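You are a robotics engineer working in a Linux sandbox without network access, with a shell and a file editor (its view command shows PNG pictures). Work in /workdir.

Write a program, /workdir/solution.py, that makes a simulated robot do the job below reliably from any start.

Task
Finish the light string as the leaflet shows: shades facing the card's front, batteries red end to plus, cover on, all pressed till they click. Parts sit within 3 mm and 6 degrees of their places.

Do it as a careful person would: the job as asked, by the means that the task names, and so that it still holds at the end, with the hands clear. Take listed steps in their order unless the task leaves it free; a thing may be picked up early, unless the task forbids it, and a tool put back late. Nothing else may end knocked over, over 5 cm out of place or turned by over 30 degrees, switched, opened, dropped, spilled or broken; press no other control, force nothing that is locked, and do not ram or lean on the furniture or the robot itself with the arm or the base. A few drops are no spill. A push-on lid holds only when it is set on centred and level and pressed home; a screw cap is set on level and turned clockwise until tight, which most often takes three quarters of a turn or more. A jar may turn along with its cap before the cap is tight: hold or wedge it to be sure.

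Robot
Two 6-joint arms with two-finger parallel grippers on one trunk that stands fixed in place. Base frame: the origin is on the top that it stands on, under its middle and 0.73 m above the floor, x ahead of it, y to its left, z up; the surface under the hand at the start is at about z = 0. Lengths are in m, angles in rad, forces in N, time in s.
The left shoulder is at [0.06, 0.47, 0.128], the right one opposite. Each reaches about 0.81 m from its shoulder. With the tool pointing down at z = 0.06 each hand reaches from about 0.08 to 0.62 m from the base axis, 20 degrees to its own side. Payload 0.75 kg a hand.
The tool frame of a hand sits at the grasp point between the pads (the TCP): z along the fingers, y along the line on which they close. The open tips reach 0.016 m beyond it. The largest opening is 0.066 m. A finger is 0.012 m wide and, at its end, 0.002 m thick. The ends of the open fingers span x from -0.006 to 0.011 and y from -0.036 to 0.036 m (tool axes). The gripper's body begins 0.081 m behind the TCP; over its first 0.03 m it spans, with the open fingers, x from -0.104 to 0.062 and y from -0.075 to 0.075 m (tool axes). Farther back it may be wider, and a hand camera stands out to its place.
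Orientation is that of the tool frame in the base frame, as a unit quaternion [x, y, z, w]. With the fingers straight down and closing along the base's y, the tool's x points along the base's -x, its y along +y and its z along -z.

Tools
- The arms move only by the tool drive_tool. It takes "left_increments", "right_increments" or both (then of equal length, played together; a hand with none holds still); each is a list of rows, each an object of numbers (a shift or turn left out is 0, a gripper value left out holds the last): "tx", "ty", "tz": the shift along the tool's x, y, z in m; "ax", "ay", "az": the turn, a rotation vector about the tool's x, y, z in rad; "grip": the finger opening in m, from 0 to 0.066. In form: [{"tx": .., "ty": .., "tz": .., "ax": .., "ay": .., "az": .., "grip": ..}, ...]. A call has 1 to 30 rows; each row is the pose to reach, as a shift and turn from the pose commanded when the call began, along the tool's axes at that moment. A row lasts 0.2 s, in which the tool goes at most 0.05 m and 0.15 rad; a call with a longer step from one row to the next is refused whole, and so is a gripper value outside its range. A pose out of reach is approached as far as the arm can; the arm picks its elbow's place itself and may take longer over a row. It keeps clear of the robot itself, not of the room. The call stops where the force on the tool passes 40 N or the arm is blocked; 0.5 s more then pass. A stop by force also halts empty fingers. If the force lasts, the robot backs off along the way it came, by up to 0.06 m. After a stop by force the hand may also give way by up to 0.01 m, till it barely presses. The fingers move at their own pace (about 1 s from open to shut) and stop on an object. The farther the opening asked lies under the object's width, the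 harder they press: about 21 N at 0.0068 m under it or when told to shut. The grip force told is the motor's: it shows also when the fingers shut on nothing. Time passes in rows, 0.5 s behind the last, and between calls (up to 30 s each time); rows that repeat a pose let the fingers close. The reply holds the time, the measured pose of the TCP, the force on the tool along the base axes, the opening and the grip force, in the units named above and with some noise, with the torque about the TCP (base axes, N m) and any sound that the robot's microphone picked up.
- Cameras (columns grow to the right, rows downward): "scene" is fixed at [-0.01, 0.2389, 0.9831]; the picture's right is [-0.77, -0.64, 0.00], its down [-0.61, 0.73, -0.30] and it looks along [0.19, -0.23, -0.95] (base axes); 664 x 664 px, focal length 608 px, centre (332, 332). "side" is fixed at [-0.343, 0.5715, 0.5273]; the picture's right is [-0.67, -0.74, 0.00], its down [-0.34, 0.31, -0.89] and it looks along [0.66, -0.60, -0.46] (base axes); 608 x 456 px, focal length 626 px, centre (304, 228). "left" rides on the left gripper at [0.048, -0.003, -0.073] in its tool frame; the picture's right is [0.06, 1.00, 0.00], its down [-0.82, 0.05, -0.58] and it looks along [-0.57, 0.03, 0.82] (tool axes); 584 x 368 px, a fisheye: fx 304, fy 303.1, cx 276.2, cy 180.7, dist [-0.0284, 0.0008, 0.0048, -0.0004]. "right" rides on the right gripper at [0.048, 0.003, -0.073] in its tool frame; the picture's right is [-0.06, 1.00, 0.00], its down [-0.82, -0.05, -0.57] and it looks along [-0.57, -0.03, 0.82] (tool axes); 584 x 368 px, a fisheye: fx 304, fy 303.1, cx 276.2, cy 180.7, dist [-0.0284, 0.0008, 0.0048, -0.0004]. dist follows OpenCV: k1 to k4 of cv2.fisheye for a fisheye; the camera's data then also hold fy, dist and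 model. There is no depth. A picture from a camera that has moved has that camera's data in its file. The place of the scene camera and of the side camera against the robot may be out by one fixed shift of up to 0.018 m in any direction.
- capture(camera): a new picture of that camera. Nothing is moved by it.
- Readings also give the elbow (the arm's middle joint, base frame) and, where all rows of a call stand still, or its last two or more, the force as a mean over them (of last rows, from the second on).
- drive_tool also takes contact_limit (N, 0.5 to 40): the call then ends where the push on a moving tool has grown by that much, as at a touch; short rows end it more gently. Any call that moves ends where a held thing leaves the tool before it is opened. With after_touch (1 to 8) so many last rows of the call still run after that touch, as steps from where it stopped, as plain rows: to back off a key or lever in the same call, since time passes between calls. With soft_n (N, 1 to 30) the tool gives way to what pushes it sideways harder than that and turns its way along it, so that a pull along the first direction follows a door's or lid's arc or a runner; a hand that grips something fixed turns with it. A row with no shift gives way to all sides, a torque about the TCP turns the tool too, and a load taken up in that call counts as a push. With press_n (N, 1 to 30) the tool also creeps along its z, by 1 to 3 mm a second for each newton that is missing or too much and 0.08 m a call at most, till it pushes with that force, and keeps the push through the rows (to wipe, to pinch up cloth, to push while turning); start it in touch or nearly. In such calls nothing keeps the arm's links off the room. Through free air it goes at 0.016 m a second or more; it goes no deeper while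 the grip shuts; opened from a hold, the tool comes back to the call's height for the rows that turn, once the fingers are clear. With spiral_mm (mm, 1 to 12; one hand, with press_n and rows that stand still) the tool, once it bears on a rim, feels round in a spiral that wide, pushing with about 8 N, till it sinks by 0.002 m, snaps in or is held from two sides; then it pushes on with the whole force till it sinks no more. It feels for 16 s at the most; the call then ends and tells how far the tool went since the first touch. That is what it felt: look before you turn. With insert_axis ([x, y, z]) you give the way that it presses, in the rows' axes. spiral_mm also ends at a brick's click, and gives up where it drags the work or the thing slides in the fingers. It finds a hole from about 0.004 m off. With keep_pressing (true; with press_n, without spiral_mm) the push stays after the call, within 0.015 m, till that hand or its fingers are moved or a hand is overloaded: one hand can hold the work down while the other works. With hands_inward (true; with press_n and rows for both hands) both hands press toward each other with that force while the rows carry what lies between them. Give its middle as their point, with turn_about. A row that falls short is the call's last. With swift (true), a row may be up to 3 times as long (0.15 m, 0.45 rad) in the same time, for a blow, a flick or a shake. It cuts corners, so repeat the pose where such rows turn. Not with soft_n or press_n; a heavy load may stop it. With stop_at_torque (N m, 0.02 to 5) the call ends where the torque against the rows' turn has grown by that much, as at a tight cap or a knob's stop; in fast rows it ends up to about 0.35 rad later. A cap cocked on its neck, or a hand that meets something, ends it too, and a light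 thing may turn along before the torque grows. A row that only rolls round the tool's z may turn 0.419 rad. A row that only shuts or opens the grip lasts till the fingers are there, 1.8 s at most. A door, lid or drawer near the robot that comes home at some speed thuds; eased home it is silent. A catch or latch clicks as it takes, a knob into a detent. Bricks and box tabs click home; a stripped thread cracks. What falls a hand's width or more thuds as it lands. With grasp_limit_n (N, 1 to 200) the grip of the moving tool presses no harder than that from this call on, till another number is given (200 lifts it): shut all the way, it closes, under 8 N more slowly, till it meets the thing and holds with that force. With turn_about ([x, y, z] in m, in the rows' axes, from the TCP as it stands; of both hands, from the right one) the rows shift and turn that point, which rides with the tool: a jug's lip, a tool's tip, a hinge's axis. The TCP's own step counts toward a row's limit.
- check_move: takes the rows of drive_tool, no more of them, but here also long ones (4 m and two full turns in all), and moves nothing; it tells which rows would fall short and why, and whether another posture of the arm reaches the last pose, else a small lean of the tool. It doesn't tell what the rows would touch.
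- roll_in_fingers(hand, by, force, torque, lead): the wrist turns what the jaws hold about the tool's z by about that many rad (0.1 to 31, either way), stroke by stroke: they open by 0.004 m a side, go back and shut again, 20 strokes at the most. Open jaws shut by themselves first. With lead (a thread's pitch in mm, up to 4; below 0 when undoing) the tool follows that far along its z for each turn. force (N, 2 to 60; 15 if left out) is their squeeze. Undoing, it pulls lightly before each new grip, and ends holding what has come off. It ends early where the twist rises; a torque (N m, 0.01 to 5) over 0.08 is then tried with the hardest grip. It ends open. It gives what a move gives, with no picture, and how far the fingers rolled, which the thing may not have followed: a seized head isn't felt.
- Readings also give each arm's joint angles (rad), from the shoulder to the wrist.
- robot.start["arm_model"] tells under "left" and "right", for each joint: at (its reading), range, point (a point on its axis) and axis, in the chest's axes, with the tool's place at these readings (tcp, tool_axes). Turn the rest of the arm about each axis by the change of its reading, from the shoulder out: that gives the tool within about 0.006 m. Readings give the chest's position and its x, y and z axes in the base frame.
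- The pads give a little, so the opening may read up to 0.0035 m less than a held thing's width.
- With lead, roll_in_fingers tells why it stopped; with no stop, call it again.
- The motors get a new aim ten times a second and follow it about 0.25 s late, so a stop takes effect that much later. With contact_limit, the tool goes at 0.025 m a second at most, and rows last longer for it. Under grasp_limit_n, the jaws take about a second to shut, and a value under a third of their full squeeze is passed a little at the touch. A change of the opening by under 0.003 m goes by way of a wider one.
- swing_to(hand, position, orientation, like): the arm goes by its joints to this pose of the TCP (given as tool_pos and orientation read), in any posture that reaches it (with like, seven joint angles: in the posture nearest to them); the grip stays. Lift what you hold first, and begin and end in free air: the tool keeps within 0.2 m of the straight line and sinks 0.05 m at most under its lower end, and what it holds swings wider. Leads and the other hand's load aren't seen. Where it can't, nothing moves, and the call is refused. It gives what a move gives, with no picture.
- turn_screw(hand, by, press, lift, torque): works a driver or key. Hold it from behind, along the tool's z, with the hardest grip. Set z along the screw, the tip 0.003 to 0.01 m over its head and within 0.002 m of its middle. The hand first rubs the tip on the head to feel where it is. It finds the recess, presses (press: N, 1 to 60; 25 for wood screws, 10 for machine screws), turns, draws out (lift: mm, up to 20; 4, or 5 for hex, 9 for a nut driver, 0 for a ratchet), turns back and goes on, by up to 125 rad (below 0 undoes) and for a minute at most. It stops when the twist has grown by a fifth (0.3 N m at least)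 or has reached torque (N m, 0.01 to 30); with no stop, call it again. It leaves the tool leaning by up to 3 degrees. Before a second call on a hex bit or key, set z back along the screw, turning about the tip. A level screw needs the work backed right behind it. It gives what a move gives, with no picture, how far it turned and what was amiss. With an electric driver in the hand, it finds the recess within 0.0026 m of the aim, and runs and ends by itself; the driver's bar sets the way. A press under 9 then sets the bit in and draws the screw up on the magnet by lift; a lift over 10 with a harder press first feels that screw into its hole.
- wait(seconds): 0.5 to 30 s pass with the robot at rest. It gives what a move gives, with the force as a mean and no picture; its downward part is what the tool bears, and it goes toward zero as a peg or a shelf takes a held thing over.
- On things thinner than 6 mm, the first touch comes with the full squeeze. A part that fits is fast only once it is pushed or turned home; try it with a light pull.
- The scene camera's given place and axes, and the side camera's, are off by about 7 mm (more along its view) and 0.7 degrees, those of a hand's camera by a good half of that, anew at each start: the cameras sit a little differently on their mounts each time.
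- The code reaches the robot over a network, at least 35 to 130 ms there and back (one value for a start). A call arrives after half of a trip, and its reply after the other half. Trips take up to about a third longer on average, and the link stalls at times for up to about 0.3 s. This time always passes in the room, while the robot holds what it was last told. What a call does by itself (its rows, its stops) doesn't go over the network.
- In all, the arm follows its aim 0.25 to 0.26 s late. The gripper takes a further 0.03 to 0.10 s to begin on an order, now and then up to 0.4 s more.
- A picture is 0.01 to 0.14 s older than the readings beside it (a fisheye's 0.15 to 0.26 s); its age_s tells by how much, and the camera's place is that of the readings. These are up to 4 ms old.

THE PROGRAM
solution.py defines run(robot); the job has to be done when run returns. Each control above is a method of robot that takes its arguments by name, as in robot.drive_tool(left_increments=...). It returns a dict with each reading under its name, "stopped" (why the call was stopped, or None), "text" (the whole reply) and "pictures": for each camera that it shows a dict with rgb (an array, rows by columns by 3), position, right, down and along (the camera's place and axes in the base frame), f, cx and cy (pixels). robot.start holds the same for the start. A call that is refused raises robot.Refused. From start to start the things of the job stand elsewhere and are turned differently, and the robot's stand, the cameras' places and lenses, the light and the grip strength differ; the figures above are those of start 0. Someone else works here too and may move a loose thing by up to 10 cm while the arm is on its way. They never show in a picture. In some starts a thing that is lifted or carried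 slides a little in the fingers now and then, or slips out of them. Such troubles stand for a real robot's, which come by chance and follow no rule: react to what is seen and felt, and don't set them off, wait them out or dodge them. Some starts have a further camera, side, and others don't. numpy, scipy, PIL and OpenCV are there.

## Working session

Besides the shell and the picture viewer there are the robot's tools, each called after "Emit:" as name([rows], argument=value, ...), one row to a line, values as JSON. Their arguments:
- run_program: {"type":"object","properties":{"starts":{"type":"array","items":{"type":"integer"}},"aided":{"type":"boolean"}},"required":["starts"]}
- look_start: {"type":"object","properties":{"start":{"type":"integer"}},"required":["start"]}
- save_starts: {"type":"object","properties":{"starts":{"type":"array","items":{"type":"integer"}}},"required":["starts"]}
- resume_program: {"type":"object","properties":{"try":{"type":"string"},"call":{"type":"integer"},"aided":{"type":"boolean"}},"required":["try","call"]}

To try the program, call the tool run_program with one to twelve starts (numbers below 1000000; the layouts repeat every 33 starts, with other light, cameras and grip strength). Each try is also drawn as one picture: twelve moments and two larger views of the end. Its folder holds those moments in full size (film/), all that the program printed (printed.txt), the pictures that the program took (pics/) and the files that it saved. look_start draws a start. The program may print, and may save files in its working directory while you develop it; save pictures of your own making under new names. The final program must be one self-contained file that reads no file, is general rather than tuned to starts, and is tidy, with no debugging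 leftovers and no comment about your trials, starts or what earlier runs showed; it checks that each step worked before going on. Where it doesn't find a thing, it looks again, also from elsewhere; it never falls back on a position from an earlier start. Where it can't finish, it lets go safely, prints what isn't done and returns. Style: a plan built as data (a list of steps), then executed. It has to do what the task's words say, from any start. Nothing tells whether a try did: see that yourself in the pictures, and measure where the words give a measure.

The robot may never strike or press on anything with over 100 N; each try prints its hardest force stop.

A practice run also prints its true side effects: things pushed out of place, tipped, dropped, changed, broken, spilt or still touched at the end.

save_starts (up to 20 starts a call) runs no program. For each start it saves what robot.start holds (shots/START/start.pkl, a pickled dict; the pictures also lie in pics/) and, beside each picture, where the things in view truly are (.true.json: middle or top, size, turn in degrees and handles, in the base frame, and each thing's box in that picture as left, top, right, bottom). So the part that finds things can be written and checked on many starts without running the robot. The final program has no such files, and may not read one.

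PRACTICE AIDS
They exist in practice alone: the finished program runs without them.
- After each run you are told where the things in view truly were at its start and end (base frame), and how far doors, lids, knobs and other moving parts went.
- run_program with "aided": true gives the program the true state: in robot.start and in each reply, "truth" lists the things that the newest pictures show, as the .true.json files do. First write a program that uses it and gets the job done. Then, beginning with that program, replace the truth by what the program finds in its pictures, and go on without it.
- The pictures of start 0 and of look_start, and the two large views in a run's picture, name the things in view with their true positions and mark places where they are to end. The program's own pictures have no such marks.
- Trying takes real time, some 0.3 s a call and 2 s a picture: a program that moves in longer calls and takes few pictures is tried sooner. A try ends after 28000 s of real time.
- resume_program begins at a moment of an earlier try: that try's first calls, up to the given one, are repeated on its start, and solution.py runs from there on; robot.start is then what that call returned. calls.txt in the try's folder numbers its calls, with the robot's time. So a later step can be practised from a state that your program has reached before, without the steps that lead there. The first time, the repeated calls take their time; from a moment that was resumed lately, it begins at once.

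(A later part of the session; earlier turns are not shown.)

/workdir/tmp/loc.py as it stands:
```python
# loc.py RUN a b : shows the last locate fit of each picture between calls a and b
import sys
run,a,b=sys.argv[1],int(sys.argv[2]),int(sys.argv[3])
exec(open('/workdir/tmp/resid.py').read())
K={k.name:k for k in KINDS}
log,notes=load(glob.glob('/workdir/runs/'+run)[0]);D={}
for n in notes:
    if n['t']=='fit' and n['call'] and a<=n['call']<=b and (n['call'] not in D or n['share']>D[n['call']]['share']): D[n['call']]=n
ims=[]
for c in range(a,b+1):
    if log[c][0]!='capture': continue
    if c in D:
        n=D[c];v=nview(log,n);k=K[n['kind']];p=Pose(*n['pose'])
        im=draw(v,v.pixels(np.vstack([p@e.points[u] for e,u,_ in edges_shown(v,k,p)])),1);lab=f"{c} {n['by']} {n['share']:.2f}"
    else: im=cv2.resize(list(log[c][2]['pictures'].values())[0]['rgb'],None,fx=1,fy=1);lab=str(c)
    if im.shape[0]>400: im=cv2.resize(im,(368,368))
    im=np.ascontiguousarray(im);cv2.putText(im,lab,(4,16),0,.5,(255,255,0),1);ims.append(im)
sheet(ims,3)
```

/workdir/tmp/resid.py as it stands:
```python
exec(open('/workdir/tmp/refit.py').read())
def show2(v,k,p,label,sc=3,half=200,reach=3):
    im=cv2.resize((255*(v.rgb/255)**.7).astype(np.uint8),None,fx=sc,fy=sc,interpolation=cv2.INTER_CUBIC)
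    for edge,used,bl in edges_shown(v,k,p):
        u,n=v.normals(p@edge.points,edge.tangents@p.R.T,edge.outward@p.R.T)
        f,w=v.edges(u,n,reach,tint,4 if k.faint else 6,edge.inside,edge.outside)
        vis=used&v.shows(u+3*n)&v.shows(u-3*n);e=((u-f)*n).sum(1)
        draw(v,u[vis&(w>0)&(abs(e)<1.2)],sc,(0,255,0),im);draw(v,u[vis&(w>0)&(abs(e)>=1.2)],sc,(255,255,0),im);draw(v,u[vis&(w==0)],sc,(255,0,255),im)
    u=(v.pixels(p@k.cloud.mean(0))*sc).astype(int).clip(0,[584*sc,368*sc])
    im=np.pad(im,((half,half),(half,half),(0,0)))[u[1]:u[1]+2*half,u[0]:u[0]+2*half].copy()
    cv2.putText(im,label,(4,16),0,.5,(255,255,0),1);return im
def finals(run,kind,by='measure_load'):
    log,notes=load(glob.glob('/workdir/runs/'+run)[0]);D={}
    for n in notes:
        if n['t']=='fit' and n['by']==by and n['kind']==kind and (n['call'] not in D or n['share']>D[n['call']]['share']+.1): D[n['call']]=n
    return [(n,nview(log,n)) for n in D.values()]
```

```bash
cd /workdir; sed -i 's/^run,a,b=/RUN,a,b=/; s/+run)/+RUN)/' tmp/loc.py; python3 tmp/loc.py 019_start26 100 118
```

```text
(no output)
```

View /workdir/tmp/a.png

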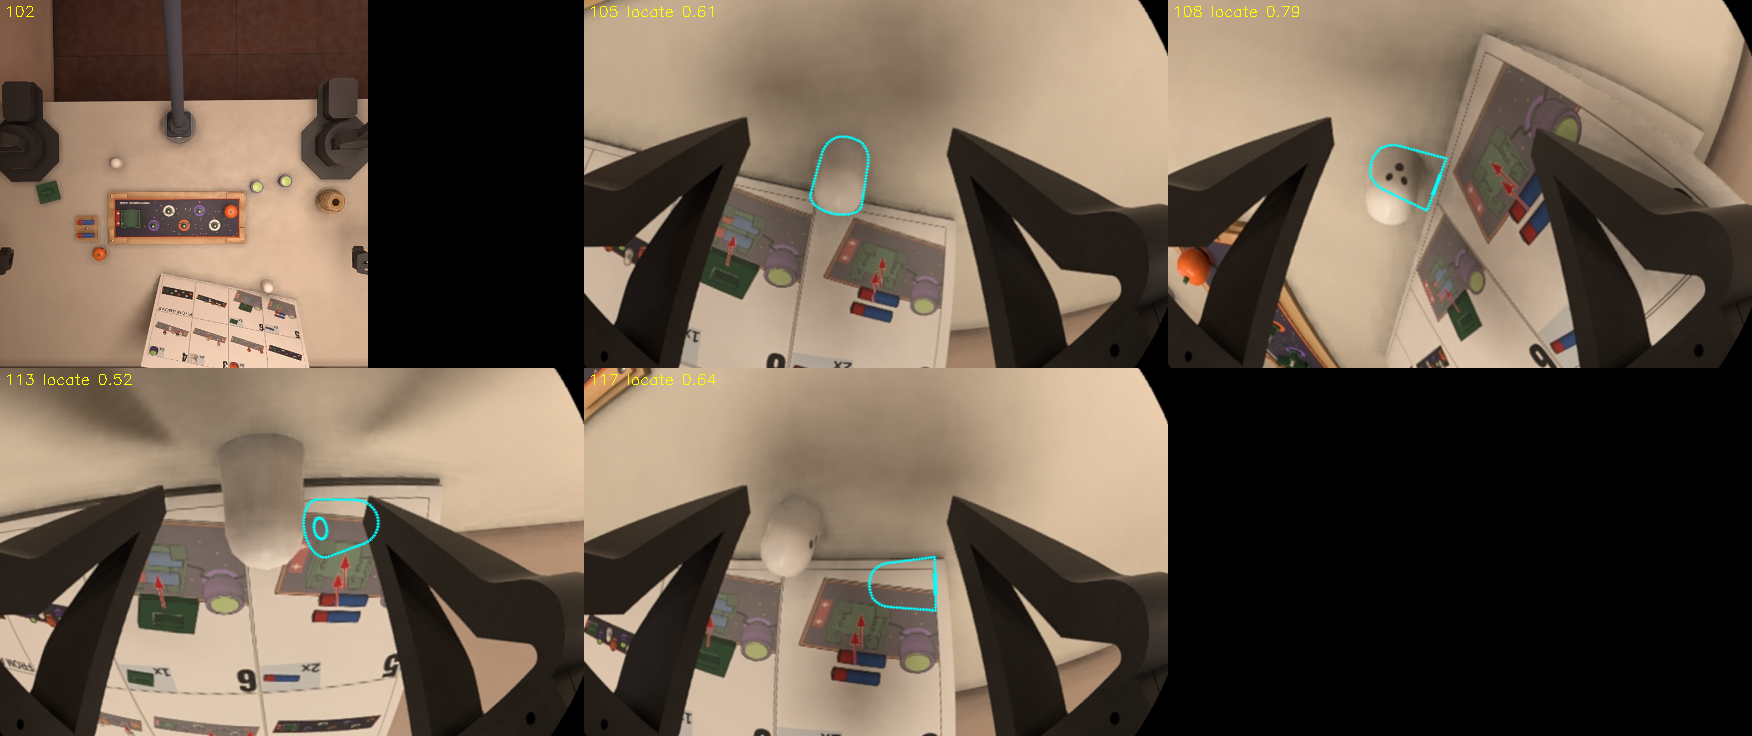

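```bash
cd /workdir; wc -l src/*.py; cat build.sh
```

```text
  103 src/a_geom.py
  145 src/b_view.py
   65 src/c_card.py
  298 src/d_arm.py
   82 src/dev.py
  289 src/e_parts.py
  179 src/f_room.py
  549 src/g_job.py
   53 src/h_plan.py
 1763 total
#!/bin/bash
cd /workdir; cat src/[a-z]_*.py > core.py
if [ -n "$1" ]; then cat core.py src/dev.py $1 > solution.py; else cp core.py solution.py; fi
python3 -c "import ast;ast.parse(open('/workdir/solution.py').read())"
```

```bash
cd /workdir; cat src/a_geom.py src/b_view.py
```

```text
"""Assemble the light string: shades on their bulbs, batteries in the box, cover on top.

All places are kept in a world frame that is tied to the card and lies close to the base frame.
The hands' readings are corrected by what their cameras see of the card and of their own fingers.
"""
from contextlib import suppress
from dataclasses import dataclass
from itertools import islice, product

import cv2
import numpy as np
from scipy.spatial.transform import Rotation

UP = np.array([0.0, 0.0, 1.0])
DOWN = np.diag([-1.0, 1.0, -1.0])  # tool axes with the fingers down and the camera on the robot's side


class Trouble(Exception):
    """A step did not work out."""


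# ---------------------------------------------------------------- geometry

def turn(vector):
    return cv2.Rodrigues(np.asarray(vector, float))[0]


def rotvec(matrix):
    return Rotation.from_matrix(matrix).as_rotvec()


def wrap(angle, period=2 * np.pi):
    return (angle + period / 2) % period - period / 2


def unit(v):
    return v / (np.linalg.norm(v, axis=-1, keepdims=True) + 1e-12)


def heading(v):
    return np.arctan2(v[1], v[0])


def flat(angle):
    """Level unit vectors with these headings."""
    return np.stack([np.cos(angle), np.sin(angle), np.zeros_like(angle)], -1)


def rectangle(half, step):
    """Points along the sides of a level rectangle, and their outward directions."""
    points, outward = [], []
    for axis, side in product((0, 1), (-1, 1)):
        for along in np.arange(step - half[1 - axis], half[1 - axis] - step / 2, step):
            outward.append(side * np.eye(3)[axis])
            points.append(half[axis] * outward[-1] + along * np.eye(3)[1 - axis])
    return np.array(points), np.array(outward)


@dataclass
class Pose:
    R: np.ndarray
    p: np.ndarray

    def __matmul__(self, other):
        if isinstance(other, Pose):
            return Pose(self.R @ other.R, self.R @ other.p + self.p)
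        return np.asarray(other) @ self.R.T + self.p

    def inv(self):
        return Pose(self.R.T, -self.R.T @ self.p)

    def shifted(self, by):
        return Pose(self.R, self.p + by)

    def spun(self, angle):
        """Turned about its own z."""
        return Pose(self.R @ turn(UP * angle), self.p)

    def nudged(self, x):
        """Turned by x[:3] about its own origin and shifted by x[3:], both in the outer frame's axes."""
        return Pose(turn(x[:3]) @ self.R, self.p + x[3:])

    def minus(self, other):
        return np.r_[rotvec(self.R @ other.R.T), self.p - other.p]

    @property
    def yaw(self):
        return heading(self.R[:, 1]) - np.pi / 2

    @property
    def tilt(self):
        return np.arccos(np.clip(self.R[2, 2], -1, 1))


def upright(p, yaw=0.0):
    return Pose(turn(UP * yaw), np.array(p, float))


def hanging(p, yaw=0.0, pitch=0.0, roll=0.0):
    """A tool pose with the fingers down; a positive pitch swings the wrist toward the camera's side."""
    return Pose(turn(UP * yaw) @ DOWN @ turn([0, -pitch, 0]) @ turn([roll, 0, 0]), np.array(p, float))


# ---------------------------------------------------------------- pictures

class View:
    """A picture with its lens; pose is the camera's place, as given at first and then as corrected."""

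    def __init__(self, picture):
        self.rgb = picture["rgb"].astype(np.float32)
        self.f = np.array([picture["f"], picture.get("fy", picture["f"])])
        self.c = np.array([picture["cx"], picture["cy"]])
        self.dist = np.array(picture["dist"]) if picture.get("model") == "fisheye" else None
        u, _, vt = np.linalg.svd(np.array([picture[k] for k in ("right", "down", "along")], float).T)
        self.given = self.pose = Pose(u @ vt, np.array(picture["position"], float))
        self.clear = np.ones(self.rgb.shape[:2], np.float32)  # 0 where something is in the way

    def bend(self, angle):
        a, k = angle * angle, self.dist
        return 1 + a * (k[0] + a * (k[1] + a * (k[2] + a * k[3])))

    def pixels(self, points, pose=None):
        pose = pose or self.pose
        x = (np.asarray(points) - pose.p) @ pose.R
        if self.dist is None:
            return x[..., :2] / np.maximum(x[..., 2:], 1e-3) * self.f + self.c
        r = np.hypot(x[..., 0], x[..., 1]) + 1e-12
        angle = np.minimum(np.arctan2(r, x[..., 2]), 1.7)
        return x[..., :2] * (angle * self.bend(angle) / r)[..., None] * self.f + self.c

    def rays(self, pixels):
        m = (np.asarray(pixels, float) - self.c) / self.f
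        if self.dist is None:
            return unit(np.concatenate([m, np.ones_like(m[..., :1])], -1)) @ self.pose.R.T
        angle = bent = np.linalg.norm(m, axis=-1, keepdims=True) + 1e-12
        for _ in range(5):
            angle = bent / self.bend(angle)
        return np.concatenate([m * np.sin(angle) / bent, np.cos(angle)], -1) @ self.pose.R.T

    def on_level(self, pixels, z):
        d = self.rays(pixels)
        return self.pose.p + d * (z - self.pose.p[2]) / np.minimum(d[..., 2:], -1e-3)

    def sample(self, pixels, image=None):
        at = np.asarray(pixels, np.float32)
        grid = at.reshape(at.shape[0], -1, 2)
        out = cv2.remap(self.rgb if image is None else image, grid[..., 0], grid[..., 1], cv2.INTER_LINEAR)
        return out.reshape(at.shape[:-1] + out.shape[2:])

    def shows(self, pixels):
        return self.sample(pixels, self.clear) > 0.99

    def hide(self, points):
        """Marks what lies behind a convex thing with these points as not shown."""
        hull = cv2.convexHull(self.pixels(points).clip(-3000, 3000).round().astype(np.int32))
        cv2.fillConvexPoly(self.clear, hull, 0)
        cv2.polylines(self.clear, [hull], True, 0, 3)

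    def from_above(self, middle, half, cell):
        """A level square around a point as seen from straight above: its points, their colours, and which are seen."""
        ticks = np.arange(-round(half / cell), round(half / cell) + 1) * cell
        points = np.stack(np.meshgrid(ticks, ticks, [0.0], indexing="ij"), -1)[:, :, 0] + middle
        at = self.pixels(points)
        return points, self.sample(at, cv2.GaussianBlur(self.rgb, (0, 0), 0.8)), self.shows(at)

    def normals(self, points, tangents, outward, pose=None):
        """Pixels of edge points, and the edges' unit normals in the picture on the outward side."""
        u = self.pixels(points, pose)
        t = self.pixels(points + 1e-4 * tangents, pose) - u
        n = unit(np.stack([t[:, 1], -t[:, 0]], 1))
        side = (n * (self.pixels(points + 1e-4 * outward, pose) - u)).sum(1, keepdims=True)
        return u, np.where(side < 0, -n, n)

    def edges(self, u, n, reach, level, least, inside=None, outside=None):
        """Seeks along each normal for a fall of level(colour) between the colours inside and outside.

        Returns the places found and their weights, which are 0 where there is no such edge.
        """
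        s = np.arange(-reach - 2.5, reach + 2.6, 0.5)
        at = u[:, None] + s[None, :, None] * n[:, None]
        colour = self.sample(at)
        v = level(colour)
        fall = np.zeros(v.shape[:2], np.float32)
        step = v[:, :-4] - v[:, 4:]
        fall[:, 2:-2] = step if step.ndim == 2 else np.linalg.norm(step, axis=-1)
        clear = self.shows(at)
        ok = np.zeros(fall.shape, bool)
        ok[:, 5:-5] = clear[:, :-10] & clear[:, 10:] & (fall[:, 5:-5] >= np.maximum(fall[:, 4:-6], fall[:, 6:-4]))
        if inside:
            ok[:, 5:-5] &= inside(colour)[:, 1:-9]
        if outside:
            ok[:, 5:-5] &= outside(colour)[:, 10:]
        score = np.where(ok & (fall > least), np.minimum(fall, 4 * least) + 0.01 * fall, 0)
        j = (score * np.exp(-0.5 * (s / reach) ** 2)).argmax(1).clip(3, len(s) - 4)
        i = np.arange(len(j))
        near = np.arange(-3, 4)
        w = (fall[i[:, None], j[:, None] + near] - 0.5 * fall[i, j][:, None]).clip(0)
        offset = s[j] + 0.5 * (w @ near) / (w.sum(1) + 1e-9)
        return u + n * offset[:, None], (score[i, j] > 0).astype(float)


def refine(pose, residuals, prior, sigma, scale, rounds=5):
    """Robust Gauss-Newton on a pose; prior and sigma hold it where the residuals (pixels, about scale) say little.

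    Returns the pose, the residuals there, and the information matrix of the residuals alone.
    """
    hold = scale / np.asarray(sigma, float)
    for _ in range(rounds):
        e = residuals(pose)
        J = np.stack([(residuals(pose.nudged(d)) - e) / 1e-5 for d in 1e-5 * np.eye(6)], 1)
        w = 1 / (1 + (e / scale) ** 2)
        info = J.T @ (J * w[:, None])
        pose = pose.nudged(-np.linalg.solve(info + np.diag(hold ** 2), J.T @ (w * e) + hold ** 2 * pose.minus(prior)))
    return pose, residuals(pose), info


def brightness(c):
    return c.max(-1)


def tint(c):
    """Colours recast so that a change of hue counts for more than one of light."""
    return c @ np.array([[0.33, 1.0, 0.0], [0.33, -1.0, -1.5], [0.33, 0.0, 1.5]], np.float32)


def colour_test(red, blue, light):
    """A test for colours whose red/green and blue/green ratios and brightness lie in these ranges."""
    def test(c):
        g = c[..., 1] + 1
        values = ((c[..., 0] + 1) / g, (c[..., 2] + 1) / g, brightness(c))
        return np.all([(v > low) & (v < high) for v, (low, high) in zip(values, (red, blue, light))], 0)
    return test


def unless(test):
    return lambda c: ~test(c)


is_navy = colour_test((0.9, 1.45), (0.97, 1.42), (15, 135))
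is_orange = colour_test((1.55, 9), (0, 0.85), (40, 256))
is_white = colour_test((0.87, 1.35), (0.72, 1.08), (50, 256))
is_purple = colour_test((1.15, 2.2), (1.32, 3), (18, 256))
is_lime = colour_test((0.7, 1.02), (0.2, 0.75), (55, 256))
is_green = colour_test((0.3, 0.93), (0.3, 1.0), (12, 125))
is_blue = colour_test((0.2, 0.93), (1.17, 3), (22, 256))
is_red = colour_test((2.4, 20), (0.45, 1.5), (25, 256))
```

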